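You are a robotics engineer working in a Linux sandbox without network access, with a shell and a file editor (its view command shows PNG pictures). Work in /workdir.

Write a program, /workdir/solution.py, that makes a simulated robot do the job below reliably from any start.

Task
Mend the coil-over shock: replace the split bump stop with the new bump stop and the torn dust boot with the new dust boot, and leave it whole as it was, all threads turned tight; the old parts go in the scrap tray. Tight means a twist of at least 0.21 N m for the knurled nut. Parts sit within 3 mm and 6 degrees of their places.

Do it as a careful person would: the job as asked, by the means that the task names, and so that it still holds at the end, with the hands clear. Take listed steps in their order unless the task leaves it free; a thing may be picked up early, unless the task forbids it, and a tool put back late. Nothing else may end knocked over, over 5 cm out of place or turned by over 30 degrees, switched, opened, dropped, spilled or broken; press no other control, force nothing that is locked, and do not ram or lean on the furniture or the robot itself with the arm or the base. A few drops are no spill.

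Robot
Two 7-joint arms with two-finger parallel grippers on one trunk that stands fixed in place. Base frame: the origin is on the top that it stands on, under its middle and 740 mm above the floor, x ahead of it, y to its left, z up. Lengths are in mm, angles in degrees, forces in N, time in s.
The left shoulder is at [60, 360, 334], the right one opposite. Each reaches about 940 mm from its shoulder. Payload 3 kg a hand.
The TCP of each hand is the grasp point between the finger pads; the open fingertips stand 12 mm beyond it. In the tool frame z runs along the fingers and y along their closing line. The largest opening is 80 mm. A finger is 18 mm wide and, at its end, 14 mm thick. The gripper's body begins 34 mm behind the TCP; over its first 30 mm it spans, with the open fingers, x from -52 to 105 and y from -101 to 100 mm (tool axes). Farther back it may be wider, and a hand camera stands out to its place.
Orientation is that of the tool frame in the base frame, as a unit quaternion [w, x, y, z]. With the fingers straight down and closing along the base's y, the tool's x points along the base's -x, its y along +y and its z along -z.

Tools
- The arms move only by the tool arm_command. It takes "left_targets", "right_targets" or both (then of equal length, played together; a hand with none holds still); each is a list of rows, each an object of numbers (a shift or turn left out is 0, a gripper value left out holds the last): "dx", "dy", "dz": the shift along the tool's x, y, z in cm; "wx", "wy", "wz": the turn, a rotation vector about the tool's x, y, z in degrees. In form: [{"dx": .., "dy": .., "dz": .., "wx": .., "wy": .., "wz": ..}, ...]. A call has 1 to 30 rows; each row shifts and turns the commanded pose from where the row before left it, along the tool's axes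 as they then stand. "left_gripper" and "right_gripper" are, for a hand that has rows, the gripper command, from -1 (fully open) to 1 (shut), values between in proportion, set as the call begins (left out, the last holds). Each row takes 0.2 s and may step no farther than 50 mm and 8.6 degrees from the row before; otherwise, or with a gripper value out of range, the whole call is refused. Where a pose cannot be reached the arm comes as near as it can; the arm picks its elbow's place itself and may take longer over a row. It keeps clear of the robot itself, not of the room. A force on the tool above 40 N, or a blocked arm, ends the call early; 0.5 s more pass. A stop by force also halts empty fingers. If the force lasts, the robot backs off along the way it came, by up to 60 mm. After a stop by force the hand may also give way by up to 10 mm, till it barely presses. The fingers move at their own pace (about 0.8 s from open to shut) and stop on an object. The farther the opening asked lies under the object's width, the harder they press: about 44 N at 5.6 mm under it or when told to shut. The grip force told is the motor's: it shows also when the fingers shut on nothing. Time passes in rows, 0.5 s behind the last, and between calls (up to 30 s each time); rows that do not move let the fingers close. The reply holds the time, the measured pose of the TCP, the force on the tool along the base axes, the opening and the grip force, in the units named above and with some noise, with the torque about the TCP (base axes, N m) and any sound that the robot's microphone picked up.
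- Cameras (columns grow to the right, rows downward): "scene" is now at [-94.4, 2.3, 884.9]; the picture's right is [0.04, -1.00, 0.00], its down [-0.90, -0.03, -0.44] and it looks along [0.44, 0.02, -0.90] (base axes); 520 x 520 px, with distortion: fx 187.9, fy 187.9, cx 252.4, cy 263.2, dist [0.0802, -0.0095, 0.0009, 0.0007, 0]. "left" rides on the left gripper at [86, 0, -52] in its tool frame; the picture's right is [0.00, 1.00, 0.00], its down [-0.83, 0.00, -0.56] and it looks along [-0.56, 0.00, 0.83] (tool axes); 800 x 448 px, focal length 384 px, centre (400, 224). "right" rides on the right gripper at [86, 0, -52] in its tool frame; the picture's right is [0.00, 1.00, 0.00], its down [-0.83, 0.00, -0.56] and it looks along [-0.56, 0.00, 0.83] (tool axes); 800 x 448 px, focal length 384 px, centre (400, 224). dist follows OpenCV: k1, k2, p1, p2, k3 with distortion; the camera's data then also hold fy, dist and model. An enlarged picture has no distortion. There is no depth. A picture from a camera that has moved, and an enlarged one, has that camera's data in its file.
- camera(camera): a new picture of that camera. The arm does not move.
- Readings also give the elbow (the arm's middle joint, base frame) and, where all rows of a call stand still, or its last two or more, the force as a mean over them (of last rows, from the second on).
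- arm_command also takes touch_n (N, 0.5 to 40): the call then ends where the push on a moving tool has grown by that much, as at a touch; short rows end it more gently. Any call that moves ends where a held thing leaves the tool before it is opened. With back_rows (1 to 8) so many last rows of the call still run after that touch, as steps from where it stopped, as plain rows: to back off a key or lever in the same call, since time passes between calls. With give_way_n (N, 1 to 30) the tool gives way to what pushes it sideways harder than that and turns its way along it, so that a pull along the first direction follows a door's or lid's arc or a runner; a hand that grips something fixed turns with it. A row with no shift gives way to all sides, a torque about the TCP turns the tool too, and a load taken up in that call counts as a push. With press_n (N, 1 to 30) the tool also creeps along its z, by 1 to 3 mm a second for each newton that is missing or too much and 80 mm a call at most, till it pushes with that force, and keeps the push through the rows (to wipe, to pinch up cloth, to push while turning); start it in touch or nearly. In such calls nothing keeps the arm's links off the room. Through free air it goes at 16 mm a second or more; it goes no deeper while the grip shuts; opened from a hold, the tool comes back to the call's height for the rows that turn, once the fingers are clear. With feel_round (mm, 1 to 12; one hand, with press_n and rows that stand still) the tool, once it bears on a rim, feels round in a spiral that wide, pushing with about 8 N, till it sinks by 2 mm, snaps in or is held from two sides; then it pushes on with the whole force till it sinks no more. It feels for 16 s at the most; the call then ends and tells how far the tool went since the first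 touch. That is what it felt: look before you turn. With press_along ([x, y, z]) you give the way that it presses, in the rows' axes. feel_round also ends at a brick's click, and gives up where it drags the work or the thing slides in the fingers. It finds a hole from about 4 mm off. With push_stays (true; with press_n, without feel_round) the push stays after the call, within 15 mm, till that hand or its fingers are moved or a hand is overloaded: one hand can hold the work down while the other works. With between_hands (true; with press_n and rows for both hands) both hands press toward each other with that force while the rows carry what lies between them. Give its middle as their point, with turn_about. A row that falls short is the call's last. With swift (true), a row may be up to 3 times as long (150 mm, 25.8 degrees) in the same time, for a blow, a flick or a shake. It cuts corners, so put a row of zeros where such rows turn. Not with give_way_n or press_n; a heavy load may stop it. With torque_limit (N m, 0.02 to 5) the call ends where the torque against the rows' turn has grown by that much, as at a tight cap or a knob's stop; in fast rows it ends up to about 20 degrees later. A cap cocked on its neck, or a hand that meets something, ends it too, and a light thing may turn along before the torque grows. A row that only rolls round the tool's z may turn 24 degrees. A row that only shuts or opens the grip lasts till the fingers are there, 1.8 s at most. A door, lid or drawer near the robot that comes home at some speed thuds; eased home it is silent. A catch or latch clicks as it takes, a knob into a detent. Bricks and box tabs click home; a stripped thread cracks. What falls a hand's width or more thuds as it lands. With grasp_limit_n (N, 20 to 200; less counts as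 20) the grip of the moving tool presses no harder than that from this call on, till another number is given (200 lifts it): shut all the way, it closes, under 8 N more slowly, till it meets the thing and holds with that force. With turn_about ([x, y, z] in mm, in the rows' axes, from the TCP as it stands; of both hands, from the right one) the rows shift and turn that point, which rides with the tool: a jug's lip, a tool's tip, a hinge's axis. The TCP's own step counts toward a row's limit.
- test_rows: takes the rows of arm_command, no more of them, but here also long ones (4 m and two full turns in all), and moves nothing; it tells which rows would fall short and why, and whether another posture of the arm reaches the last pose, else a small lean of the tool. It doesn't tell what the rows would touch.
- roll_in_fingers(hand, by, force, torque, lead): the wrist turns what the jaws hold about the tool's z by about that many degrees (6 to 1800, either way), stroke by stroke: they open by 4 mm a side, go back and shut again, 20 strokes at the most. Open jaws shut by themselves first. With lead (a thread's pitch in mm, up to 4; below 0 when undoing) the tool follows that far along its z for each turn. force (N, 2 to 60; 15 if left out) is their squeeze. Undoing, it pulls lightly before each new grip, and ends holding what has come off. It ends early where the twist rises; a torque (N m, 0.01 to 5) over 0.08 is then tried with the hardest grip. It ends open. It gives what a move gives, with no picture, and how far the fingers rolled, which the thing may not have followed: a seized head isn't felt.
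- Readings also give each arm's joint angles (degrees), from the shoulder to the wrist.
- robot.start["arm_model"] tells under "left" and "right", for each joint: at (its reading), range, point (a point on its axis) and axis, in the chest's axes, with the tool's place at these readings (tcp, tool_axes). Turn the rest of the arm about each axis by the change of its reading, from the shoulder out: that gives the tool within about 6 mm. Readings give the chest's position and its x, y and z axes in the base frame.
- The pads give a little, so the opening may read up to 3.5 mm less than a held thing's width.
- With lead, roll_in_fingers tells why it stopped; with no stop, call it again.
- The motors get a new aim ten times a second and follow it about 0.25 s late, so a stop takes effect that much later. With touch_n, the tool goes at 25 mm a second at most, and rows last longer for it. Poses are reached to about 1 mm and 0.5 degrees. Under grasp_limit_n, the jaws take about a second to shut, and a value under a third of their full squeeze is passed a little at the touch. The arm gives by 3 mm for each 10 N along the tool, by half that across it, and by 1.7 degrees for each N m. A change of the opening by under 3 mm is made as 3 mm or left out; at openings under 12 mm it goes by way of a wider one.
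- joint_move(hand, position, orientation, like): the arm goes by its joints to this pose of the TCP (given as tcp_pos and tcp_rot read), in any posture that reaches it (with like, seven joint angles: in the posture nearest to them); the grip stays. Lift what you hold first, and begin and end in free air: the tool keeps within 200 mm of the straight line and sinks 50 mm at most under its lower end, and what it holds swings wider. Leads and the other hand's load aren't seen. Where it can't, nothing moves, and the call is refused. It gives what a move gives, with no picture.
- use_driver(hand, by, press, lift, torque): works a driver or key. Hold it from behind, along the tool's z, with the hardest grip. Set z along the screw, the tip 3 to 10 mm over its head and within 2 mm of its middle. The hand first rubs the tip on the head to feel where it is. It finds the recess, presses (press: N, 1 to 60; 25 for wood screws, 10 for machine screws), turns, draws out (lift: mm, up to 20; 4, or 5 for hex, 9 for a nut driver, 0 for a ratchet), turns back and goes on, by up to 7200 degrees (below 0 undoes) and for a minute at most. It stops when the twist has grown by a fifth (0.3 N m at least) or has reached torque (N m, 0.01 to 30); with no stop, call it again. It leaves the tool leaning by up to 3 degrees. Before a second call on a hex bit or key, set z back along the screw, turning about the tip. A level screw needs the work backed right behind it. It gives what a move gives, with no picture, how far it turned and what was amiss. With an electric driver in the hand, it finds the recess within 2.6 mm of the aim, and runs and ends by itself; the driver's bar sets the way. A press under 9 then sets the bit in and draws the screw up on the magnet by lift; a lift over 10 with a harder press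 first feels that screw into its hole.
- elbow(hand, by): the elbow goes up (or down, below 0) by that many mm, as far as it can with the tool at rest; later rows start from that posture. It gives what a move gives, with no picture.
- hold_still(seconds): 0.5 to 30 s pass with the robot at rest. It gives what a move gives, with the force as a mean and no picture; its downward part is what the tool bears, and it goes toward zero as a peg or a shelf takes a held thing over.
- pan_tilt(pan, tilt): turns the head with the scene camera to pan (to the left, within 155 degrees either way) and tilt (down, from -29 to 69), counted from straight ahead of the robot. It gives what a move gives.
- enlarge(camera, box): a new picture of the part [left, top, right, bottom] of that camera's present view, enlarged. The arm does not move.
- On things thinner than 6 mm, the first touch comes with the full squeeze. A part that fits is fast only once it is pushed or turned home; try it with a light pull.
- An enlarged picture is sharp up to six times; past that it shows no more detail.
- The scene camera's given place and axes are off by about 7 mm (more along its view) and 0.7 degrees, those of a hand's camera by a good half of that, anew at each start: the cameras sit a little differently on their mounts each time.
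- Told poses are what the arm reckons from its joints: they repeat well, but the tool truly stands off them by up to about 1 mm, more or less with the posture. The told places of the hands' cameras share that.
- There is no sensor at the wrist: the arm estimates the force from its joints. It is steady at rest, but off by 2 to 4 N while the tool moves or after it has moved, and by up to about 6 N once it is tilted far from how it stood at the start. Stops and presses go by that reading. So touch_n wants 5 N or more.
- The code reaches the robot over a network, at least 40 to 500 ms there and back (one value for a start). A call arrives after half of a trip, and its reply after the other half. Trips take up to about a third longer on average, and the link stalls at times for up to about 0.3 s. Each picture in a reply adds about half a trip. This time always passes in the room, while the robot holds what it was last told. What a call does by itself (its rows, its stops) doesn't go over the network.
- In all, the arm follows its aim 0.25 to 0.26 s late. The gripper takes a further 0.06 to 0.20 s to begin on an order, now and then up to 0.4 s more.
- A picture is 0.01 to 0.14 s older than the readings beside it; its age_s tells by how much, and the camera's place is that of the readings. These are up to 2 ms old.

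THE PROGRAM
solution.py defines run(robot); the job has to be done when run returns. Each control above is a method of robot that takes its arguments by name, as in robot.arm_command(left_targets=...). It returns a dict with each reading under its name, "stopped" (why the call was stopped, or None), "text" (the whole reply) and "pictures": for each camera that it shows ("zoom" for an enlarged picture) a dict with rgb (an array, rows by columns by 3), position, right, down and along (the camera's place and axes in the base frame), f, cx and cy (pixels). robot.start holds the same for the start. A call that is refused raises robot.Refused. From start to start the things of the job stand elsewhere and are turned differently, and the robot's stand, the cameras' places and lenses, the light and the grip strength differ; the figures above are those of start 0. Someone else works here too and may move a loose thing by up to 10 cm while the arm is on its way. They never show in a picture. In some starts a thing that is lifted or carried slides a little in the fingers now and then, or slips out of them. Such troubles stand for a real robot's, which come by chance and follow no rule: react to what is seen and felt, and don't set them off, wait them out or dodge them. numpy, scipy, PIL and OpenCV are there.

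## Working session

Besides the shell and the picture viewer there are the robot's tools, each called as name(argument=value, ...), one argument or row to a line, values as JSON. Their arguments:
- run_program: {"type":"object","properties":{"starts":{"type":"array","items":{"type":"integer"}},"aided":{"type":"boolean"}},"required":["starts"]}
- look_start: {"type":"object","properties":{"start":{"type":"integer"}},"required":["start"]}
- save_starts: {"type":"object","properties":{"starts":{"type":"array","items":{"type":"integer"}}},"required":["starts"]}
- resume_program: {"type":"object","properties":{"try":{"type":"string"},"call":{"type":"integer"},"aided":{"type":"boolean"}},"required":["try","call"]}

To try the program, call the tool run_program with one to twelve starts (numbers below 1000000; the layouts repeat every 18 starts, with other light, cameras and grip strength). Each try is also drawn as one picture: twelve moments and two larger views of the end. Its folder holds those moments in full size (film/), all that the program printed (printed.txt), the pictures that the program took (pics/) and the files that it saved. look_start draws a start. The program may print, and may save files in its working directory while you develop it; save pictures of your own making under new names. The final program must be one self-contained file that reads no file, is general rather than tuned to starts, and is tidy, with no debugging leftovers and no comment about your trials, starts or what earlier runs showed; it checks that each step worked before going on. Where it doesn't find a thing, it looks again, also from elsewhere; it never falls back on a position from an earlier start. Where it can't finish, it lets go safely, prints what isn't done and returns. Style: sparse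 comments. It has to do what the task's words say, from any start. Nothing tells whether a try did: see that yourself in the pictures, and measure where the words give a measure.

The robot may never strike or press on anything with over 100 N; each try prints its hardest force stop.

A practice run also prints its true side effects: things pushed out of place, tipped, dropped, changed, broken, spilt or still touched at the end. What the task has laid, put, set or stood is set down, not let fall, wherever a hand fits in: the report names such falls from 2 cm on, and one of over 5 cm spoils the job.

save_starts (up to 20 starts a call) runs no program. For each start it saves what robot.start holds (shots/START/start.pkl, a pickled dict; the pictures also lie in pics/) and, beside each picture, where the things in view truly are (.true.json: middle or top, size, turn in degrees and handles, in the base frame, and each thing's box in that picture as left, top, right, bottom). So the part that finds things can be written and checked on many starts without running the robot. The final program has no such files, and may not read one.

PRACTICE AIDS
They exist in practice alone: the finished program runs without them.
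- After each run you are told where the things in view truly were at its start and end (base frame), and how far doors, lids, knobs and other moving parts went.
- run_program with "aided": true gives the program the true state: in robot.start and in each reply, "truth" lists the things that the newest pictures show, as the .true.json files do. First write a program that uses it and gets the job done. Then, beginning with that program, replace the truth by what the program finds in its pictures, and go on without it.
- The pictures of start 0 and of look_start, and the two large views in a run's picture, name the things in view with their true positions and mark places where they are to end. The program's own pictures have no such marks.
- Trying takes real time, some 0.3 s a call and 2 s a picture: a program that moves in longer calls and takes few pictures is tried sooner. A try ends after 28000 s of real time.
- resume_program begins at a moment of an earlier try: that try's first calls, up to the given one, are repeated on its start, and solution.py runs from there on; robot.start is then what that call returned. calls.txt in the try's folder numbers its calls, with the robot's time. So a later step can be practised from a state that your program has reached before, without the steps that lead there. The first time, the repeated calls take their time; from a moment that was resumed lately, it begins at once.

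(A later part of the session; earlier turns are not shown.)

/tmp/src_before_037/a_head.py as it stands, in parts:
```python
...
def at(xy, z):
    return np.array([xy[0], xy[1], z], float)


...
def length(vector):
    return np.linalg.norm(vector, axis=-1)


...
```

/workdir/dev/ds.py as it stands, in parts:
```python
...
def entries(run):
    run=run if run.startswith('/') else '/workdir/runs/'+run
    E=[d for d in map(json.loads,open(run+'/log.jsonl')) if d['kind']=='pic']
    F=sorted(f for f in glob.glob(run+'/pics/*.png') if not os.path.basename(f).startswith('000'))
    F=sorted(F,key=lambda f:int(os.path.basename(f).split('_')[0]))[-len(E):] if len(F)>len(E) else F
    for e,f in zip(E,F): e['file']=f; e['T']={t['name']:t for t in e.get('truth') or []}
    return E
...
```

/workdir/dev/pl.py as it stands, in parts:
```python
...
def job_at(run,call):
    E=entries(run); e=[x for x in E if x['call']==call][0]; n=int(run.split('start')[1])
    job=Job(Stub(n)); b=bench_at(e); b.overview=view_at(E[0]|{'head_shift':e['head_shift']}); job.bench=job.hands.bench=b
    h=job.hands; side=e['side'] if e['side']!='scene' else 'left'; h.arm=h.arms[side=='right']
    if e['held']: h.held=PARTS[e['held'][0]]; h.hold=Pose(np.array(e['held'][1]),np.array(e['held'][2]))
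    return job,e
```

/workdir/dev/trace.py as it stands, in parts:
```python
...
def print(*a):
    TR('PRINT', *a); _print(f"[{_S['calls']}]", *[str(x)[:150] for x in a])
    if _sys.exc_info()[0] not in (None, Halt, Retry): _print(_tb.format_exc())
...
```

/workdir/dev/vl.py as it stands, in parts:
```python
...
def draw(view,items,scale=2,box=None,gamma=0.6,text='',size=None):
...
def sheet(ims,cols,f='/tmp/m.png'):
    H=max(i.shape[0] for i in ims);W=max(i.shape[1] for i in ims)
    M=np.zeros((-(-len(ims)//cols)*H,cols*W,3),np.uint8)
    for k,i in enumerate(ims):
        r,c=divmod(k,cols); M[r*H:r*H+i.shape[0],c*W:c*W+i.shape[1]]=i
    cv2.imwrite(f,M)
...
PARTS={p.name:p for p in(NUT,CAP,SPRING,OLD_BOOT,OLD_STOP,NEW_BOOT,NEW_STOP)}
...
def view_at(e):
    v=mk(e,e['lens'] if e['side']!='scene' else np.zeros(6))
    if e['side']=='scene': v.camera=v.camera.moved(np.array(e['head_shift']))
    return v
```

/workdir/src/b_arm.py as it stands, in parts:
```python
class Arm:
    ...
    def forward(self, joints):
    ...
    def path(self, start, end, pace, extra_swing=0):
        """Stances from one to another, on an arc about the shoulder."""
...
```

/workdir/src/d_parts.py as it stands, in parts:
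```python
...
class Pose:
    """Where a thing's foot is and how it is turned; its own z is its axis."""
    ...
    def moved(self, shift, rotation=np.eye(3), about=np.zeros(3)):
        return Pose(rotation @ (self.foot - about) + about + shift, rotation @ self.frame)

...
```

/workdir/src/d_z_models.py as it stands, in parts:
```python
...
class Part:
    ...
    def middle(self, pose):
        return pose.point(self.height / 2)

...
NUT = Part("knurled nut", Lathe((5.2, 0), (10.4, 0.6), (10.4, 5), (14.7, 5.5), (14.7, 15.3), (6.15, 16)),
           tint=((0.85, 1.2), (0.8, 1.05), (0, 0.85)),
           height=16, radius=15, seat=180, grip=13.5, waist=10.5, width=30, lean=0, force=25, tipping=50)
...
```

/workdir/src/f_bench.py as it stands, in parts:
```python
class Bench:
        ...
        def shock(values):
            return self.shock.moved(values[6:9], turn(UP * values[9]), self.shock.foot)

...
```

```bash
cd /workdir; cat dev/mk.sh dev/ed.py dev/tr.sh dev/pl.py dev/vl.py; ls dev; ls runs | tail -15; df -h /workdir | tail -1
```

```text
cd /workdir
python3 - "$@" <<'P'
import glob,sys,json,pickle
text="\n\n\n".join(open(f).read().strip("\n") for f in sorted(glob.glob("src/*.py")))+"\n"
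a=sys.argv
if a[1]!="final": text+=open("dev/trace.py").read()
if a[1]=="drop": text+=f"\nSEED={a[2]}\nCHANCE={a[3]}\n"+open("dev/drop.py").read()
if a[1]=="resume":
    L=[json.loads(l) for l in open(f"runs/{a[2]}/log.jsonl")]; L=[d for d in L if d['kind']=='pic' and d['call']<=int(a[3])]
    H=[d for d in L if d['side']!='scene']; e={k:v for k,v in L[-1].items() if k!='truth'}
    last={d['side']:d for d in H}; n=int(a[2].split('start')[1])%18
    sh={s:([d for d in H if d['side']==s and any(d['lens'])] or [None])[-1] for s in last}
    lens={s:sh[s]['lens'] if sh[s] else [0]*6 for s in last}
    import re
    for l in open(f"runs/{a[2]}/trace.txt"):
        m=re.search(r"calibrated (\w+) (\[.*?\]) (\[.*?\])",l)
        if m and not sh[m[1]]: lens[m[1]]=eval(m[2]); sh[m[1]]={'shock':[eval(m[3]),e['shock'][1]]}
    S=dict(arm_model=pickle.load(open(f"shots/{n}/start.pkl","rb"))['arm_model'],entry=e,side=H[-1]['side'],lens=lens,shocks={s:sh[s]['shock'] for s in sh},count=int(a[4]))
    text+=f"\nSTATE={S!r}\n"+(open(a[5]).read() if len(a)>5 else "")+"\n"+open("dev/resume.py").read()
open("solution.py","w").write(text)
compile(text,"solution.py","exec")
P
wc -l solution.py
def sub(f,a,b):
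    f='/workdir/src/'+f; s=open(f).read(); assert s.count(a)==1,(f,a,s.count(a)); open(f,'w').write(s.replace(a,b))
def between(f,a,b,new):
    f='/workdir/src/'+f; s=open(f).read(); i=s.index(a); j=s.index(b,i+1) if b else len(s); open(f,'w').write(s[:i]+new+s[j:])
# tr.sh run from to
awk -v a=$2 -v b=$3 '{n=substr($1,2)+0; if(n>=a&&n<=b) print}' /workdir/runs/$1/trace.txt | grep -v -E "PRINT  |cpu " | sed -e "s/truetilt/tt/; s/\['[a-z_', ]*'\] //; s/stopped in row//" | cut -c1-${4:-170}
from vl import *
for _f in sorted(_g.glob('/workdir/src/[g-z]*.py')) if False else sorted(__import__('glob').glob('/workdir/src/[g-z]*.py')): exec(compile(open(_f).read(),_f,'exec'))
class Stub:
    def __init__(s,n): s.start=pickle.load(open(f'/workdir/shots/{n%18}/start.pkl','rb'))
def job_at(run,call):
    E=entries(run); e=[x for x in E if x['call']==call][0]; n=int(run.split('start')[1])
    job=Job(Stub(n)); b=bench_at(e); b.overview=view_at(E[0]|{'head_shift':e['head_shift']}); job.bench=job.hands.bench=b
    h=job.hands; side=e['side'] if e['side']!='scene' else 'left'; h.arm=h.arms[side=='right']
    if e['held']: h.held=PARTS[e['held'][0]]; h.hold=Pose(np.array(e['held'][1]),np.array(e['held'][2]))
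    return job,e
import sys; sys.path.insert(0,'/workdir/dev')
import glob as _g, time, pickle, re, types
for _f in sorted(_g.glob('/workdir/src/[a-f]*.py')): exec(compile(open(_f).read(),_f,'exec'))
from ds import entries,load
np.set_printoptions(suppress=True,precision=2,linewidth=200)
def draw(view,items,scale=2,box=None,gamma=0.6,text='',size=None):
    im=(255*(view.rgb/255)**gamma).astype(np.uint8)[:,:,::-1]
    P=[view.project(view.outline(*it)[0]) for it in items]
    if box is None:
        A=np.vstack(P) if P and len(np.vstack(P)) else np.array([[0,0],im.shape[1::-1]])
        c=(A.min(0)+A.max(0))/2; h=np.ptp(A,axis=0).max()/2*1.15+8; box=np.r_[c-h,c+h]
    if size: scale=size/(box[2]-box[0])
    W,H=int(round((box[2]-box[0])*scale)),int(round((box[3]-box[1])*scale))
    out=cv2.warpAffine(im,np.array([[scale,0,-box[0]*scale],[0,scale,-box[1]*scale]],float),(W,H),flags=cv2.INTER_CUBIC)
    for p in P:
        for q in (p-box[:2])*scale: cv2.circle(out,tuple(int(v) for v in np.round(q*8)),6,(0,255,0),-1,cv2.LINE_AA,3)
    cv2.putText(out,text,(2,12),0,0.42,(255,0,255),1)
    return out
def sheet(ims,cols,f='/tmp/m.png'):
    H=max(i.shape[0] for i in ims);W=max(i.shape[1] for i in ims)
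    M=np.zeros((-(-len(ims)//cols)*H,cols*W,3),np.uint8)
    for k,i in enumerate(ims):
        r,c=divmod(k,cols); M[r*H:r*H+i.shape[0],c*W:c*W+i.shape[1]]=i
    cv2.imwrite(f,M)
RUNS=['023_start1','023_start2','023_start3','023_start4']+['025_start%d'%i for i in (5,6,7,8,9,10,11,12,13,14,16,17)]
CAL=pickle.load(open('/workdir/dev/cal.pkl','rb'))
PARTS={p.name:p for p in(NUT,CAP,SPRING,OLD_BOOT,OLD_STOP,NEW_BOOT,NEW_STOP)}
def mk(e,lens=np.zeros(6)):
    v=View(load(e['file']),np.array(lens))
    return v if e['side']=='scene' else v.without(np.array(e['tcp'])+finger_points(e['width'])@np.array(e['tool']).T)
def truth_pose(T,name): return Pose.upright(np.array(T[name]['centre'])-UP*PARTS[name].height/2)
def true_bench(T,base):
    b=Bench.__new__(Bench); b.shock=Pose.upright(base); b.false_leads=[]
    b.tray=Pose.upright(at(T['w scrap']['top'],0),T['w scrap']['yaw']); b.leaflet=Pose.upright(at(T['leaflet']['centre'],0),T['leaflet']['yaw']+90)
    b.places={p:truth_pose(T,n) for n,p in PARTS.items() if n in T}
    return b
def history(r):
    A=entries(r); T={}
    for a in A[::-1]: T.update(a['T'])
    for e in A:
        T={**T,**e['T']}; yield e,T
def bench_at(e):
    """Bench as the traced program knew it at a picture."""
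    b=Bench.__new__(Bench); b.false_leads=[]; P=lambda x:Pose(np.array(x[0]),np.array(x[1]))
    b.shock,b.tray,b.leaflet=P(e['shock']),P(e['tray']),P(e['leaflet']); b.places={PARTS[n]:P(x) for n,x in e['places'].items()}
    return b
def view_at(e):
    v=mk(e,e['lens'] if e['side']!='scene' else np.zeros(6))
    if e['side']=='scene': v.camera=v.camera.moved(np.array(e['head_shift']))
    return v
aided_eyes.py
cal.pkl
catch.py
drop.py
dry.py
ds.py
e1.py
e2.py
ed.py
fake.py
gam.py
harness.py
job0.py
kin.py
lf.py
lg.py
lib0.py
mk.sh
mk_e.sh
mont.py
pl.py
probe.py
probe2.py
probe3.py
resume.py
slides.py
src_old
t1.py
t2.py
t3.py
t4.py
t5.py
t6.py
t7.py
t8.py
t9.py
t_cal.py
t_find.py
t_hand.py
t_on.py
t_ov.py
t_plan.py
t_plan2.py
t_prof.py
t_prof2.py
t_rod.py
tr.sh
trace.py
undef.py
v0.py
vl.py
035_start20
036_start0
036_start2
037_start18
037_start20
037_start21
037_start22
037_start23
037_start25
037_start26
037_start27
037_start28
037_start29
037_start30
037_start34
/dev/vda        252G  4.8G   77G   6% /
```

```bash
cd /workdir; sh dev/tr.sh 037_start29 215 290 200
```

```text
[215 376s] inspect split bump stop
[217 378s]   see split bump stop 0.44 OK at [329.2, 100.2, 126.1] tilt 0 err [-0.8, 0.2, 1.1] tt 0
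[222 389s]   hold split bump stop w 31.0 [-2.18, -0.63, 2.05] lean 42.21 at [329.1, 99.9, 126.4] tilt 0 err [-0.9, -0.1, 1.4] tt 0
[224 393s]   hold split bump stop w 31.2 [-2.31, -0.47, 2.69] lean 42.4 at [328.3, 100.2, 218.7] tilt 0 err [-0.7, 0.2, 0.7] tt 0
[224 393s] set_down split bump stop
[224 393s]   choose_tray_spot split bump stop left [338.95, 262.01, 23.35, -99.48, 29.68] room 8.61 open 43
[228 401s]   hold split bump stop w 31.2 [-2.17, -0.72, 2.67] lean 42.39 at [338.0, 261.1, 130.0] tilt 13 err [-1.0, 0.1, 1.0] tt 12
[229 401s]   see spring top cap 0.72 OK at [525.0, 235.4, 10.5] tilt 0 err [0.0, 0.4, -0.5] tt 0
[229 401s]   see torn dust boot 0.73 OK at [379.8, 322.3, 47.6] tilt 0 err [-1.2, 0.3, -0.4] tt 0
[229 401s]   tray True [342.42, 288.59, 0.28] 81.61 [344.0, 288.0, 4.0] -98.0
[231 403s]   hold split bump stop w 31.2 [-1.71, -1.03, 2.91] lean 42.25 at [338.0, 261.8, 42.0] tilt 13 err [-1.0, -0.2, 1.0] tt 13
[232 406s] stop:  13 (left hand): the force on the tool changed by as muc | scrap/set_down/lower/move
[235 409s]   see split bump stop 0.63 OK at [338.3, 258.5, 17.1] tilt 0 err [-0.7, -0.5, 0.1] tt 0
[235 409s] ===== fit the new bump stop
[235 409s] pick_up new bump stop
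[235 409s]   choose_grip new bump stop left [424.85, 142.97, 13.31, -20.73, 2.0] room 14.52 open 54
[239 417s]   see new bump stop 0.66 OK at [426.0, 143.5, 13.0] tilt 0 err [-0.0, -0.5, -0.0] tt 0
[239 417s]   see spring top cap 0.66 OK at [525.9, 236.2, 10.4] tilt 0 err [0.9, 1.2, -0.6] tt 0
[239 417s]   choose_grip new bump stop left [425.99, 143.52, 13.74, -20.59, -5.0] room 15.51 open 54
[242 422s]   see new bump stop 0.68 OK at [425.7, 143.4, 13.0] tilt 0 err [-0.3, -0.6, 0.0] tt 0
[242 422s]   see spring top cap 0.67 OK at [525.6, 236.2, 10.6] tilt 0 err [0.6, 1.2, -0.4] tt 0
[242 422s]   choose_grip new bump stop left [425.66, 143.4, 13.74, -20.63, -5.0] room 15.27 open 54
[244 430s] stop:  16 (left hand): the arm was blocked (forearm on somethi | pick_up/close_on/lower/move
[245 431s] stop:  3 (left hand): the arm was blocked (forearm on somethin | pick_up/close_on/lower/move
[245 431s] PRINT Trying again to fit the new bump stop: the fingers met something
[247 441s] ===== fit the new bump stop
[247 441s] find new bump stop
[248 441s]   see new bump stop 0.65 OK at [425.0, 143.6, 13.0] tilt 0 err [-1.0, -0.4, -0.0] tt 0
[248 441s] pick_up new bump stop
[248 441s]   choose_grip new bump stop left [424.99, 143.64, 13.74, -20.65, -5.0] room 15.12 open 54
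[251 446s]   see new bump stop 0.62 OK at [425.2, 143.7, 13.0] tilt 0 err [-0.8, -0.3, -0.0] tt 0
[251 446s]   see spring top cap 0.65 OK at [524.8, 236.0, 10.4] tilt 0 err [-0.2, 1.0, -0.6] tt 0
[251 446s]   choose_grip new bump stop left [425.19, 143.68, 13.74, -20.63, -5.0] room 15.25 open 54
[254 450s]   see new bump stop 0.69 OK at [425.2, 143.2, 12.9] tilt 0 err [-0.8, -0.8, -0.1] tt 0
[254 450s]   see spring top cap 0.68 OK at [525.1, 235.8, 10.6] tilt 0 err [0.1, 0.8, -0.4] tt 0
[254 450s]   choose_grip new bump stop left [425.23, 143.21, 13.74, -20.68, -5.0] room 14.93 open 54
[256 457s] stop:  16 (left hand): the arm was blocked; the commanded pose | pick_up/close_on/lower/move
[257 458s] stop:  3 (left hand): the arm was blocked (forearm on somethin | pick_up/close_on/lower/move
[257 458s] PRINT Trying again to fit the new bump stop: the fingers met something
[259 468s] ===== fit the new bump stop
[259 468s] find new bump stop
[260 468s]   see new bump stop 0.64 OK at [424.9, 143.6, 13.0] tilt 0 err [-1.1, -0.4, -0.0] tt 0
[260 468s] pick_up new bump stop
[260 468s]   choose_grip new bump stop left [424.94, 143.57, 13.74, -20.66, -5.0] room 15.05 open 54
[263 473s]   see new bump stop 0.62 OK at [424.9, 143.6, 13.0] tilt 0 err [-1.1, -0.4, -0.0] tt 0
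[263 473s]   see spring top cap 0.64 OK at [524.5, 235.7, 10.4] tilt 0 err [-0.5, 0.7, -0.6] tt 0
[263 473s]   choose_grip new bump stop left [424.89, 143.57, 13.74, -20.66, -5.0] room 15.03 open 54
[266 478s]   see new bump stop 0.68 OK at [426.2, 142.7, 13.0] tilt 0 err [0.2, -1.3, -0.0] tt 0
[266 478s]   see spring top cap 0.66 OK at [526.2, 235.4, 10.6] tilt 0 err [1.2, 0.4, -0.4] tt 0
[266 478s]   choose_grip new bump stop left [426.21, 142.72, 13.74, -20.67, -5.0] room 15.05 open 54
[268 487s] stop:  16 (left hand): the arm was blocked (forearm on somethi | pick_up/close_on/lower/move
[269 488s] stop:  3 (left hand): the arm was blocked (forearm on somethin | pick_up/close_on/lower/move
[269 488s] PRINT Trying again to fit the new bump stop: the fingers met something
[271 498s] ===== fit the new bump stop
[271 498s] find new bump stop
[272 498s]   see new bump stop 0.63 OK at [425.0, 143.7, 13.0] tilt 0 err [-1.0, -0.3, -0.0] tt 0
[272 498s] pick_up new bump stop
[272 498s]   choose_grip new bump stop left [425.03, 143.69, 13.74, -20.64, -5.0] room 15.17 open 54
[275 503s]   see new bump stop 0.61 OK at [425.5, 143.7, 13.0] tilt 0 err [-0.5, -0.3, -0.0] tt 0
[275 503s]   see spring top cap 0.65 OK at [525.2, 235.8, 10.4] tilt 0 err [0.2, 0.8, -0.6] tt 0
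[275 503s]   choose_grip new bump stop left [425.52, 143.74, 13.74, -20.6, -5.0] room 15.45 open 54
[278 509s]   see new bump stop 0.69 OK at [425.5, 143.4, 13.0] tilt 0 err [-0.5, -0.6, -0.0] tt 0
[278 509s]   see spring top cap 0.68 OK at [525.3, 236.0, 10.6] tilt 0 err [0.3, 1.0, -0.4] tt 0
[278 509s]   choose_grip new bump stop left [425.47, 143.4, 13.74, -20.64, -5.0] room 15.18 open 54
[280 517s] stop:  18 (left hand): the arm was blocked; the commanded pose | pick_up/close_on/lower/move
[282 519s]   hold new bump stop w 26.8 [0.1, -0.96, 2.89] lean -5.32 at [425.5, 142.0, 13.5] tilt 0 err [0.5, -0.0, 0.5] tt 0
[284 521s]   hold new bump stop w 26.7 [-0.4, -0.68, 2.77] lean -5.24 at [425.0, 142.3, 38.6] tilt 0 err [-0.0, -0.7, 0.6] tt 0
[284 521s] put_on new bump stop
[284 521s] set_down new bump stop
[284 521s]   choose_grip new dust boot left [328.84, -144.76, 72.96, -21.95, 43.0] room 55.45 open 66
[284 521s]   choose_grip knurled nut left [179.36, 25.33, 13.52, -30.37, 0.0] room 26.42 open 52
[284 521s]   choose_grip spring top cap left [525.3, 236.04, 18.58, -54.91, 0.0] room 32.71 open 79.5
[284 521s]   choose_grip coil spring left [179.95, -141.22, 96.94, -111.54, 0.0] room 28.12 open 80
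[284 521s]   choose_spot new bump stop left [538.92, 386.17, 15.73, -16.96, -5.24] room 38.87 open 43
[288 526s]   hold new bump stop w 26.6 [-0.07, -0.98, 3.09] lean -5.21 at [539.5, 385.4, 122.6] tilt 5 err [0.5, -0.6, 0.6] tt 5
[289 526s]   see spring top cap 0.62 OK at [524.7, 234.8, 10.4] tilt 0 err [-0.3, -0.2, -0.6] tt 0
```

```bash
cd /workdir; sh dev/tr.sh 037_start30 325 400 200; cat dev/trace.py
```

```text
[328 612s]   hold spring top cap w 55.9 [0.36, 1.07, 8.03] lean -0.21 at [331.3, 101.2, 224.7] tilt 0 err [1.3, 0.2, 0.7] tt 0
[330 614s]   hold spring top cap w 55.9 [0.45, 1.22, 8.32] lean -0.17 at [331.2, 101.4, 207.0] tilt 0 err [1.2, 0.4, -0.0] tt 0
[332 620s] stop:  22 (left hand): the force on the tool changed by as muc | put_on/move
[334 625s] inspect spring top cap
[336 626s]   see spring top cap 0.69 OK at [331.4, 101.3, 169.1] tilt 0 err [1.4, 0.3, 0.1] tt 0
[336 626s] ===== screw the knurled nut tight
[336 626s] pick_up knurled nut
[336 626s]   choose_grip knurled nut left [183.89, -121.15, 13.48, -85.55, 0.0] room 30.0 open 52
[339 631s]   see knurled nut 0.69 OK at [184.0, -121.9, 8.0] tilt 0 err [1.0, 1.1, -0.0] tt 0
[339 631s]   choose_grip knurled nut left [183.98, -121.87, 13.49, -85.56, 0.0] room 29.32 open 52
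[341 633s]   see knurled nut 0.52 OK at [184.4, -122.4, 8.0] tilt 0 err [1.4, 0.6, -0.0] tt 0
[341 633s]   choose_grip knurled nut left [184.44, -122.38, 13.47, -85.52, 0.0] room 28.85 open 52
[345 649s]   hold knurled nut w 30.0 [-0.7, 0.78, 5.59] lean 0.0 at [185.4, -123.4, 8.2] tilt 0 err [1.4, -0.4, 0.2] tt 0
[347 652s]   hold knurled nut w 30.0 [-0.56, 0.88, 5.4] lean 0.28 at [185.0, -122.9, 33.0] tilt 1 err [1.0, 0.1, -0.0] tt 0
[347 652s] screw_on knurled nut
[351 659s]   hold knurled nut w 30.0 [-1.98, -0.56, 4.95] lean 0.7 at [332.4, 100.7, 225.0] tilt 1 err [1.4, 1.7, -0.0] tt 0
[351 659s] set_down knurled nut
[351 659s]   choose_spot knurled nut left [359.24, -64.94, 13.11, 45.39, 0.7] room 27.04 open 41
[354 663s]   hold knurled nut w 30.0 [-2.42, 0.2, 5.08] lean 1.06 at [360.4, -63.8, 118.8] tilt 0 err [1.4, 1.2, 0.8] tt 1
[357 665s]   hold knurled nut w 30.0 [-1.73, -0.2, 5.07] lean 1.18 at [360.7, -63.5, 30.7] tilt 0 err [1.7, 1.5, 0.7] tt 1
[361 672s]   see knurled nut 0.62 OK at [360.7, -64.1, 8.0] tilt 0 err [1.7, 0.9, 0.0] tt 0
[361 672s] pick_up knurled nut
[361 672s]   choose_grip knurled nut left [360.74, -64.07, 13.52, 45.36, 0.0] room 26.87 open 52
[365 676s]   see knurled nut 0.69 OK at [360.2, -64.2, 8.0] tilt 0 err [1.2, 0.8, 0.0] tt 0
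[365 676s]   choose_grip knurled nut left [360.25, -64.19, 13.51, 45.31, 0.0] room 27.05 open 52
[367 679s]   see knurled nut 0.58 OK at [359.5, -65.1, 9.8] tilt 2 err [0.5, -0.1, 1.8] tt 0
[367 679s]   choose_grip knurled nut left [359.69, -65.03, 15.3, 45.16, 0.0] room 28.35 open 52
[371 688s]   hold knurled nut w 30.0 [-1.03, -0.4, 7.22] lean -1.47 at [361.3, -64.4, 8.2] tilt 2 err [1.3, 1.6, 0.2] tt 0
[373 690s]   hold knurled nut w 30.0 [-2.01, -0.54, 7.33] lean -1.32 at [361.7, -64.0, 33.1] tilt 1 err [1.7, 2.0, 0.1] tt 0
[373 690s] screw_on knurled nut
[373 690s] set_down knurled nut
[373 690s]   choose_spot knurled nut left [359.06, -65.14, 15.3, 45.39, -1.32] room 30.22 open 41
[376 693s]   hold knurled nut w 30.0 [-2.57, -0.17, 8.03] lean -1.35 at [361.6, -63.5, 117.3] tilt 2 err [2.6, 2.5, -0.7] tt 0
[382 698s]   hold knurled nut w 30.0 [-2.88, -0.27, 7.55] lean -1.36 at [361.4, -63.6, 30.7] tilt 1 err [2.4, 2.4, -0.3] tt 2
[391 712s]   see knurled nut 0.61 OK at [361.5, -64.4, 8.0] tilt 0 err [1.5, 1.6, 0.0] tt 0
[391 712s] pick_up knurled nut
[391 712s]   choose_grip knurled nut left [361.52, -64.4, 13.5, 45.41, 0.0] room 26.95 open 52
[395 716s]   see knurled nut 0.68 OK at [360.6, -64.6, 8.0] tilt 0 err [0.6, 1.4, 0.0] tt 0
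[395 716s]   choose_grip knurled nut left [360.57, -64.63, 13.51, 45.31, 0.0] room 27.31 open 52
[397 719s]   see knurled nut 0.58 OK at [359.8, -66.1, 10.3] tilt 2 err [-0.2, -0.1, 2.3] tt 0
[397 719s]   choose_grip knurled nut left [359.88, -65.96, 15.79, 45.12, 0.0] room 29.16 open 52


import json as _json, time as _time, sys as _sys, traceback as _tb
_S = dict(calls=0, t=0, T={}, fresh=set(), job=None, cpu=_time.process_time())
def LOG(d):
    d['call'] = _S['calls']
    open('log.jsonl', 'a').write(_json.dumps(d, default=lambda o: np.asarray(o).tolist()) + '\n')
def TR(*a):
    open('trace.txt', 'a').write(f"[{_S['calls']} {_S['t']:.0f}s] " + ' '.join(str(np.round(x, 2).tolist()) if isinstance(x, (np.ndarray, float, np.floating)) else str(x) for x in a) + '\n')
def _stack():
    f, names = _sys._getframe(2), []
    while f:
        if f.f_code.co_name not in ('g', 'wrapped', '<lambda>', '<listcomp>', '<genexpr>') and 'self' in f.f_locals: names.append(f.f_code.co_name)
        f = f.f_back
    return '/'.join(n for n in names[::-1] if n not in ('carry_out', 'bring', 'look', 'hand_view', 'head_view', 'command'))
class Spy:
    def __init__(s, robot):
        s._r = robot; s.start = {k: v for k, v in robot.start.items() if k != 'truth'}; s.Refused = robot.Refused
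        _S['T'].update({t['name']: t for t in robot.start.get('truth') or []})
    def __getattr__(s, name):
        f = getattr(s._r, name)
        def g(**k):
            cpu = _time.process_time() - _S['cpu']
            if cpu > 4: TR('cpu', round(cpu, 1), _stack())
            t0 = _time.time(); r = f(**k); _S['calls'] += 1; _S['t'] = r.get('t', _S['t']); _S['cpu'] = _time.process_time()
            d = dict(kind='call', name=name, t=r.get('t'), real=round(_time.time() - t0, 2), args={a: (b if 'targets' not in a else len(b)) for a, b in k.items()}, stopped=r.get('stopped'), truth=r.get('truth'), where=_stack())
            for h in ('left', 'right'):
                for key in ('_tcp_pos', '_tcp_rot', '_contact_force', '_moment', '_width', '_gripper_force', '_joint angles'): d[h + key] = r.get(h + key)
            extra = [l for l in r['text'].split('\n') if not l.startswith(('left', 'right', 'chest', 'head', 't:'))]
            d['text'] = extra
            LOG(d)
            job = _S['job']
            if name in ('camera', 'enlarge'):
                _S['T'].update({t['name']: t for t in r.get('truth') or []}); _S['fresh'] = {t['name'] for t in r.get('truth') or []}
                a = job.hands.arm; h = job.hands
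                LOG(dict(kind='pic', tag=_stack(), side=k['camera'], tcp=a.tcp, tool=a.tool, width=a.width, lens=a.lens, truth=r.get('truth'),
                         step=job.steps[0][0] if job.steps else '', shock=job.bench.shock and [job.bench.shock.foot, job.bench.shock.frame], head_shift=job.bench.head_shift,
                         tray=job.bench.tray and [job.bench.tray.foot, job.bench.tray.frame], leaflet=job.bench.leaflet and [job.bench.leaflet.foot, job.bench.leaflet.frame],
                         places={p.name: [q.foot, q.frame] for p, q in job.bench.places.items()}, turned={p.name: v for p, v in h.turned.items()}, laid=[p.name for p in job.laid], held=h.held and [h.held.name, h.hold.foot, h.hold.frame]))
            if r.get('stopped'): TR('stop:', r['stopped'][:70], '|', _stack())
            for l in extra:
                if 'sound' in l or 'heard' in l: TR(l[:200]); print(f"   [{_S['calls']}]", l[:120])
            r.pop('truth', None)
            return r
        return g
def _err(part, pose):
    t = _S['T'].get(part.name)
    if pose is None: return 'none'
    out = f"at {np.round(part.middle(pose), 1).tolist()} tilt {pose.tilt:.0f}"
    if t: out += f" err {np.round(part.middle(pose) - t['centre'], 1).tolist()} truetilt {t.get('tilt')}" + ('' if part.name in _S['fresh'] else ' (stale)')
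    return out
def _wrap(cls, name, before=None, after=None):
    f = getattr(cls, name)
    def wrapped(self, *a, **k):
        if before: before(self, *a, **k)
        r = f(self, *a, **k)
        if after: after(self, r, *a, **k)
        return r
    setattr(cls, name, wrapped)
_wrap(Bench, 'keep', after=lambda s, r, part, score, pose, least=0.4: TR('  see', _stack().split('/')[-3:-1], part.name, float(score), 'OK' if r else 'NO', _err(part, pose)))
_wrap(Bench, 'survey', after=lambda s, r: TR('survey', s.shock.foot, float(s.shock.yaw), s.tray.foot, float(s.tray.yaw), s.leaflet.foot, float(s.leaflet.yaw)))
_wrap(Bench, 'calibrate', after=lambda s, r, arm, v: TR('calibrated', arm.side, arm.lens, s.shock.foot, _S['T'].get('knurled nut', {}).get('centre')))
_wrap(Bench, 'see_tray', after=lambda s, r, v, *a: TR('  tray', r, s.tray.foot, float(s.tray.yaw), _S['T'].get('w scrap', {}).get('top'), _S['T'].get('w scrap', {}).get('yaw')))
_wrap(Hands, 'check_hold', after=lambda s, r, *a: TR('  hold', s.held.name, 'w', float(s.arm.width), s.held.middle(s.hold), 'lean', float(s.upright_lean()), _err(s.held, s.hold.moved(s.arm.tcp, s.arm.tool))))
_wrap(Hands, 'use', before=lambda s, arm: arm is s.arm or TR('use', arm.side))
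_wrap(Job, 'bring', before=lambda s, *a: TR('=====', s.steps[0][0]))
for _n in 'choose_grip', 'choose_spot', 'choose_tray_spot':
    _wrap(Job, _n, after=lambda s, r, part, *a, _n=_n: TR('  ' + _n, part.name, r.arm.side, r.stance, 'room', float(r.room), 'open', r.opening))
for _n in 'take_off', 'pick_up', 'put_on', 'set_down', 'find', 'inspect', 'sweep', 'unscrew', 'screw_on', 'tighten', 'let_go':
    _wrap(Job, _n, before=lambda s, *a, _n=_n, **k: TR(_n, getattr(a[0], 'name', a) if a else ''))
_wrap(Job, '__init__', after=lambda s, r, robot: _S.update(job=s))
_run, _print = run, print
def print(*a):
    TR('PRINT', *a); _print(f"[{_S['calls']}]", *[str(x)[:150] for x in a])
    if _sys.exc_info()[0] not in (None, Halt, Retry): _print(_tb.format_exc())
def run(robot):
    try:
        _run(Spy(robot))
    except Exception:
        print(_tb.format_exc())
    print('calls', _S['calls'], 'robot s', _S['t'], 'cpu s', round(_time.process_time()))
```

```bash
cd /workdir; python3 - <<'P'
import sys; sys.path.insert(0,'dev')
from pl import *
job,e=job_at('037_start29',242)
a=job.hands.arms[0]
import json
L=[json.loads(l) for l in open('runs/037_start29/log.jsonl')]
for d in L:
    if d['kind']=='call' and d['call'] in (244,245,256,268,280):
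        j=np.array(d['left_joint angles']); tcp,tool,piv,ax=a.forward(j[None])
        print(d['call'],j,d['left_tcp_pos'],d['left_contact_force'],d['left_moment'],d['stopped'])
print(piv[0]); print(ax[0]); print(tcp, tool); print(a.limits)
print(job.bench.shock.foot, job.bench.leaflet.foot, job.bench.leaflet.yaw)
print((piv[0]-tcp[0])@tool[0])
P
```

```text
244 [ 34.7  22.5  -2.9 151.6   2.5   0.7   8.7] [426.1, 143.0, 23.1] [0.1, 1.1, 1.7] [-0.11, 0.09, 0.08] stopped in row 16 (left hand): the arm was blocked (forearm on something outside); the commanded pose is now the measured one
245 [ 34.7  22.5  -2.9 151.5   2.5   0.4   8.7] [427.1, 142.4, 23.9] [-0.3, 1.0, 1.6] [-0.13, 0.03, 0.08] stopped in row 3 (left hand): the arm was blocked (forearm on something outside); the commanded pose is now the measured one
256 [ 34.5  22.9  -2.8 151.4   1.6   1.    9.7] [424.3, 142.8, 20.7] [0.8, 0.8, 0.2] [-0.23, 0.1, 0.12] stopped in row 16 (left hand): the arm was blocked; the commanded pose is now the measured one
268 [ 34.3  23.   -2.8 151.3   0.7   0.8  10.3] [425.7, 142.7, 20.4] [1.1, 0.4, 1.1] [-0.17, 0.19, 0.01] stopped in row 16 (left hand): the arm was blocked (forearm on something outside); the commanded pose is now the measured one
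280 [ 33.7  23.8  -2.6 151.1  -0.8   0.4  11.4] [424.5, 143.4, 15.9] [-0.4, 0.2, 1.4] [-0.14, 0.02, 0.12] stopped in row 18 (left hand): the arm was blocked; the commanded pose is now the measured one
[[ 60.1  360.1  334.  ]
 [ 60.1  360.1  334.  ]
 [166.17 289.35 623.18]
 [231.01 250.55 589.85]
 [334.08 195.88 214.91]
 [334.08 195.88 214.91]
 [416.89 146.21 115.53]]
[[ 0.    0.   -1.  ]
 [ 0.55  0.83  0.  ]
 [-0.34  0.22 -0.91]
 [ 0.52  0.85  0.02]
 [-0.09  0.03  1.  ]
 [ 0.53  0.85  0.02]
 [-0.08  0.03  1.  ]]
[[424.87 143.45  15.89]] [[[-0.93  0.35  0.08]
  [ 0.35  0.94 -0.03]
  [-0.08  0.   -1.  ]]]
[[-164.  164.]
 [ -99.   99.]
 [-164.  164.]
 [   6.  174.]
 [-164.  164.]
 [ -33.  179.]
 [-209.  119.]]
[329.34 100.32   0.58] [570.47 -96.36   0.06] 2.964105583799126
[[ 389.58   74.22 -352.01]
 [ 389.58   74.22 -352.01]
 [ 241.36   46.51 -629.76]
 [ 170.06   33.12 -590.31]
 [  86.33   17.42 -206.99]
 [  86.33   17.42 -206.99]
 [  -0.      0.05 -100.  ]]
```

```bash
cd /workdir; ls runs/037_start29 runs/037_start29/film; python3 - <<'P'
import sys; sys.path.insert(0,'dev')
from pl import *
job,e=job_at('037_start29',242)
for a in job.hands.arms:
    print(a.side); print(a.zero); print(a.pivots); print(a.axes)
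P
```

```text
runs/037_start29:
calls.txt
film
film.png
log.jsonl
pics
printed.txt
solution.py
trace.txt

runs/037_start29/film:
00_0s.png
01_42s.png
02_69s.png
03_128s.png
04_162s.png
05_231s.png
06_293s.png
07_401s.png
08_498s.png
09_686s.png
10_808s.png
11_914s.png
left
[ -6.43 -38.68  -3.1  140.77  -1.95  77.88  -8.33]
[[  60.1  360.1  334. ]
 [  60.1  360.1  334. ]
 [-136.2  338.   580.7]
 [ -72.7  349.6  632.2]
 [ 315.3  410.   632.2]
 [ 315.3  410.   632.2]
 [ 402.4  422.9  525.2]]
[[ 0.    0.   -1.  ]
 [-0.11  0.99  0.  ]
 [ 0.62  0.07 -0.78]
 [-0.15  0.99 -0.03]
 [-0.97 -0.14  0.21]
 [-0.15  0.99 -0.  ]
 [ 0.    0.    1.  ]]
right
[37.58  2.22  4.77 93.96 -0.21 83.86 42.32]
[[  60.1 -359.9  334. ]
 [  60.1 -359.9  334. ]
 [  69.8 -352.4  649.8]
 [ 130.7 -296.9  646.6]
 [ 419.5  -33.9  687.4]
 [ 419.5  -33.9  687.4]
 [ 484.5   25.4  580.3]]
[[ 0.    0.    1.  ]
 [-0.61  0.79  0.  ]
 [ 0.03  0.02  1.  ]
 [-0.67  0.74  0.  ]
 [ 0.73  0.67 -0.11]
 [-0.67  0.74 -0.  ]
 [-0.   -0.   -1.  ]]
```

View /workdir/start0/pics/000_scene.png

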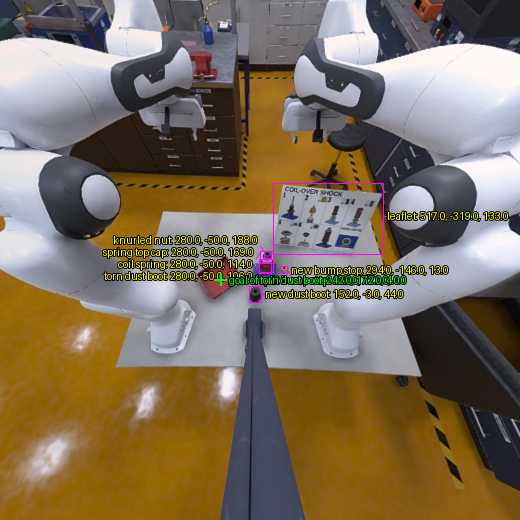

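```bash
cd /workdir; cat > /tmp/a.py <<'P'
import sys; sys.path.insert(0,'dev')
from pl import *
run='037_start30'
E=entries(run)
ims=[]
for i,e in enumerate(E):
    if e['call'] in (345,351,354,373,382,367):
        v=view_at(e); n=E[i+1]
        if n['held'] and e['held']:
            pose=Pose(np.array(n['held'][1]),np.array(n['held'][2])).moved(np.array(e['tcp']),np.array(e['tool']))
        else:
            pose=Pose(*map(np.array,n['places']['knurled nut'])) if 'knurled nut' in n['places'] else Pose(*map(np.array,e['places']['knurled nut']))
        ims.append(draw(v,[(NUT.shape,pose)],size=420,gamma=0.5,text=str(e['call'])))
sheet(ims,3)
P
python3 /tmp/a.py
```

```text
(no output)
```

View /tmp/m.png

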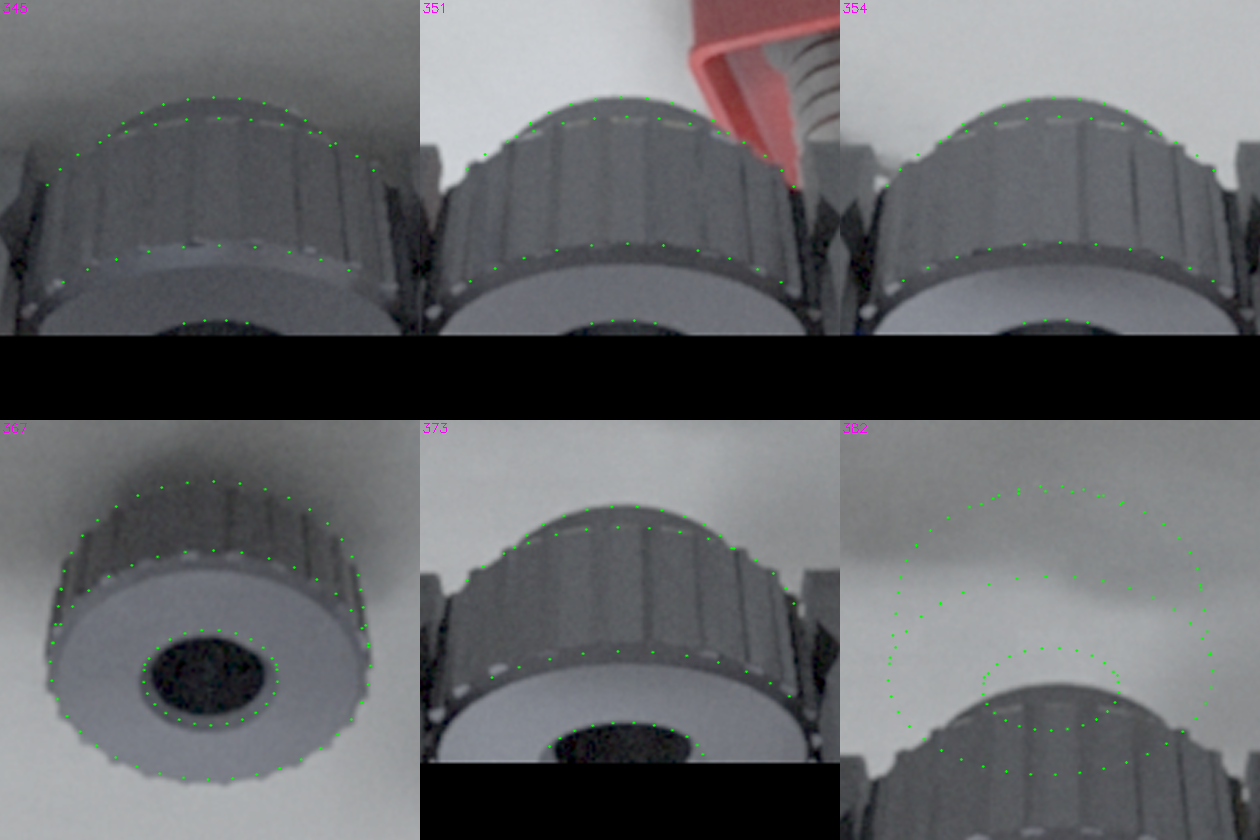

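```bash
cd /workdir; cat > dev/t_hold.py <<'P'
from pl import *
import json,glob,os
def chains(run):
    E=entries(run); out=[]; cur=None
    base=None
    for e in E:
        t=e['T'].get('knurled nut')
        if t and base is None: base=np.array(t['centre'][:2])
    for i,e in enumerate(E):
        if 'check_hold' not in e['tag'] or not e['held']: continue
        name=e['held'][0]
        if 'take/' in e['tag'] or cur is None or cur[0]!=name: cur=[name,[]]; out.append(cur)
        n=E[i+1] if i+1<len(E) else None
        t=e['T'].get(name)
        off=at(np.array(e['shock'][0][:2])-base,0)
        true=None if not t else (np.array(t['centre'])+off-e['tcp'])@np.array(e['tool'])
        cur[1].append((e,true,t and t.get('tilt')))
    return out
if __name__=='__main__':
    rows={}
    for run in sorted(os.path.basename(r) for r in glob.glob('/workdir/runs/037_*')):
        for name,ch in chains(run):
            P=PARTS[name]
            for (e,true,_),(n,_,_) in zip(ch,ch[1:]):
                if true is not None:
                    est=P.middle(Pose(np.array(n['held'][1]),np.array(n['held'][2])))
                    rows.setdefault(name,[]).append(np.r_[est,true])
    for name,R in rows.items():
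        R=np.array(R); d=R[:,:3]-R[:,3:]; ok=length(d)<6; R=R[ok]; d=d[ok]
        print(name,len(R),'bad',(~ok).sum(),'err mean',d.mean(0),'sd',d.std(0),'true y mean/sd',R[:,4].mean().round(2),R[:,4].std().round(2),'est y',R[:,1].mean().round(2),R[:,1].std().round(2),'true x',R[:,3].mean().round(2),R[:,3].std().round(2))
P
cd dev; python3 t_hold.py
```

```text
knurled nut 103 bad 0 err mean [-0.84 -0.03 -0.2 ] sd [0.84 0.34 0.61] true y mean/sd 0.01 0.75 est y -0.02 0.7 true x -0.03 1.06
spring top cap 64 bad 0 err mean [-0.12 -0.06 -0.43] sd [0.5  0.41 0.42] true y mean/sd 0.14 0.86 est y 0.08 0.78 true x 0.15 0.61
coil spring 94 bad 1 err mean [-0.1  -0.   -0.31] sd [0.43 0.37 0.55] true y mean/sd 0.14 0.73 est y 0.13 0.59 true x -0.84 5.36
torn dust boot 36 bad 0 err mean [-0.82 -0.1   0.72] sd [1.15 0.36 0.99] true y mean/sd -0.01 0.55 est y -0.11 0.59 true x -19.55 0.69
split bump stop 36 bad 0 err mean [ 0.34 -0.2  -0.44] sd [0.57 0.3  0.56] true y mean/sd 0.16 0.61 est y -0.04 0.52 true x -2.74 0.45
new bump stop 208 bad 3 err mean [-0.29 -0.01  0.16] sd [0.92 0.37 0.9 ] true y mean/sd 0.54 0.51 est y 0.52 0.47 true x 1.63 3.33
new dust boot 38 bad 0 err mean [-0.75 -0.13  0.47] sd [0.96 0.31 0.93] true y mean/sd 0.35 0.6 est y 0.22 0.56 true x -19.59 1.72
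```

```bash
cd /workdir/dev; cat > /tmp/a.py <<'P'
import sys; sys.path.insert(0,'/workdir/dev')
from t_hold import *
for run in sorted(os.path.basename(r) for r in glob.glob('/workdir/runs/037_*')):
    for name,ch in chains(run):
        if name!='knurled nut': continue
        P=PARTS[name]
        est=[P.middle(Pose(np.array(e['held'][1]),np.array(e['held'][2]))) for e,_,_ in ch]
        print(run[9:],ch[0][0]['call'],'x est',' '.join('%.1f'%x[0] for x in est),'| true',' '.join('%.1f'%t[0] if t is not None else '-' for _,t,_ in ch),'| z est',' '.join('%.1f'%x[2] for x in est),'| true',' '.join('%.1f'%t[2] if t is not None else '-' for _,t,_ in ch))
P
python3 /tmp/a.py
```

```text
18 100 x est -0.0 0.5 0.4 1.0 | true 0.7 1.8 2.4 1.8 | z est 5.5 6.2 6.1 5.8 | true 6.7 6.5 5.8 6.1
18 372 x est -0.3 0.3 0.1 -0.6 | true 0.7 0.9 0.3 -0.1 | z est 5.3 4.3 4.8 4.5 | true 5.3 4.9 5.5 4.8
20 100 x est -0.0 -0.0 0.2 -0.3 | true 1.1 1.2 0.1 0.8 | z est 5.5 6.6 6.5 5.9 | true 6.5 6.7 6.1 6.5
20 355 x est 0.4 0.0 -0.6 -0.1 | true -0.3 -0.7 0.5 0.3 | z est 5.9 4.9 4.9 5.7 | true 5.9 5.7 5.9 6.1
21 104 x est -0.0 -1.8 -2.0 -2.2 | true -0.6 -1.0 -1.7 -0.9 | z est 5.5 5.8 6.1 5.6 | true 6.6 6.5 6.8 6.7
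21 334 x est -0.0 0.1 0.1 0.6 | true 1.4 1.0 1.1 0.9 | z est 5.3 4.4 4.3 4.4 | true 5.3 4.8 5.3 4.6
22 102 x est -0.0 -1.0 -1.4 0.3 | true -0.3 -1.1 1.5 1.5 | z est 5.5 5.4 5.8 5.7 | true 5.5 6.1 6.2 6.1
23 98 x est -0.0 -2.3 -1.9 -1.4 | true -1.6 -1.0 -0.9 -0.5 | z est 5.5 5.9 5.8 6.1 | true 5.9 5.4 6.5 6.3
23 392 x est -0.2 -0.2 -0.6 -1.0 | true 0.4 0.8 0.2 0.1 | z est 5.7 5.5 5.9 5.8 | true 5.7 5.7 6.0 5.7
25 103 x est 0.0 -0.9 -0.9 | true 0.1 0.1 -3.9 | z est 5.5 6.3 6.2 | true 6.6 6.3 221.7
25 380 x est 2.8 4.6 3.8 3.6 | true 2.4 2.3 4.0 3.9 | z est 6.5 5.0 5.4 5.6 | true 6.7 6.6 6.2 6.7
25 409 x est 0.1 -0.5 -1.0 -2.1 -1.1 | true 0.5 0.3 -1.8 0.0 -1.0 | z est 5.2 5.3 5.7 5.7 5.7 | true 5.2 5.1 5.4 5.4 5.4
25 435 x est -0.4 0.5 -1.1 -2.7 -1.3 | true -0.3 -0.4 -2.0 0.4 -0.2 | z est 5.3 4.3 5.7 6.1 6.3 | true 5.3 5.7 5.5 5.5 5.5
25 460 x est -0.4 -0.1 -0.8 -2.0 -0.8 | true 0.1 0.2 -1.8 0.3 -0.3 | z est 5.3 5.1 5.5 5.8 5.7 | true 5.3 5.2 5.3 5.3 5.6
25 485 x est 0.1 -0.1 -0.3 -1.4 | true -0.0 -0.1 -0.3 -1.1 | z est 4.8 4.7 5.4 5.0 | true 4.8 5.3 4.5 4.6
26 100 x est -0.0 -0.9 -1.0 -2.2 | true 0.0 -0.4 -1.0 -0.6 | z est 5.5 6.3 6.1 6.4 | true 6.1 6.1 6.0 7.2
26 317 x est 0.3 1.6 -1.6 -0.9 | true -1.7 -1.2 -0.2 -0.6 | z est 5.1 5.0 6.9 6.9 | true 7.7 7.2 7.0 7.3
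27 104 x est 0.0 -1.7 -1.7 -0.8 | true -0.1 -0.2 -0.3 -1.1 | z est 5.5 6.0 6.1 5.8 | true 5.5 6.0 6.7 7.2
27 362 x est 0.1 0.9 -1.0 -0.0 | true 1.0 0.5 1.3 0.3 | z est 5.5 4.6 5.6 5.5 | true 5.5 6.4 5.1 5.1
28 99 x est 0.0 -0.8 -0.9 -1.9 | true 0.2 0.1 -0.8 -1.3 | z est 5.5 6.3 5.9 6.3 | true 6.4 6.0 6.0 6.2
28 332 x est 0.3 0.6 -0.2 0.7 | true 1.0 0.4 1.1 1.6 | z est 4.4 4.0 4.8 4.4 | true 4.4 4.3 4.4 5.0
29 106 x est -0.0 -0.6 -0.2 -0.6 | true 0.4 1.0 0.9 1.5 | z est 5.5 6.1 6.1 6.3 | true 6.3 6.5 5.9 6.7
29 410 x est 0.2 -1.3 -1.5 -0.9 | true -0.6 -0.7 -0.1 0.2 | z est 5.8 7.1 6.8 7.1 | true 7.9 7.6 7.5 7.1
30 102 x est -0.0 -2.7 -3.0 -1.0 | true -1.0 -1.7 0.6 1.1 | z est 5.5 7.0 7.1 6.4 | true 7.2 6.8 5.5 7.3
30 345 x est 0.3 -0.7 -0.6 -2.0 -2.4 | true 0.7 0.4 -1.2 -2.0 -0.9 | z est 5.8 5.6 5.4 4.9 5.1 | true 5.8 5.4 4.9 5.9 5.8
30 371 x est 0.8 -1.0 -2.0 -2.6 | true -0.4 -0.8 -0.4 -0.9 | z est 5.6 7.2 7.3 8.0 | true 7.4 7.4 7.3 7.2
30 401 x est -0.1 -4.0 -3.2 -3.8 | true -1.8 -1.5 -2.1 -1.4 | z est 5.2 7.9 7.5 8.2 | true 7.5 7.7 7.7 8.1
30 430 x est 0.3 0.1 -3.1 -3.4 | true -1.0 -1.1 -0.7 -1.1 | z est 5.2 5.1 7.3 7.8 | true 7.2 7.1 6.6 7.3
30 459 x est 0.5 -2.7 -3.2 -3.0 | true -0.9 -0.6 -0.7 -1.7 | z est 5.5 7.7 8.1 7.9 | true 7.5 7.7 7.7 7.2
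30 487 x est -0.3 -1.5 -0.6 -0.8 | true 0.6 0.8 0.0 0.4 | z est 6.1 5.9 5.6 5.8 | true 6.1 5.3 5.8 5.9
34 109 x est 0.0 -0.5 -0.1 0.7 | true 0.3 0.2 0.8 0.3 | z est 5.5 6.2 6.3 5.7 | true 6.6 7.1 6.5 6.7
34 376 x est -0.2 -0.2 -0.7 -2.0 -1.6 | true 0.3 0.7 -1.2 -1.1 -1.0 | z est 5.2 4.6 4.9 4.9 5.0 | true 5.2 5.0 5.0 4.8 5.2
34 401 x est -0.6 -0.4 -0.8 -0.9 | true 0.6 -0.5 0.2 0.3 | z est 5.2 4.5 4.6 4.9 | true 5.2 5.6 5.1 5.6
```

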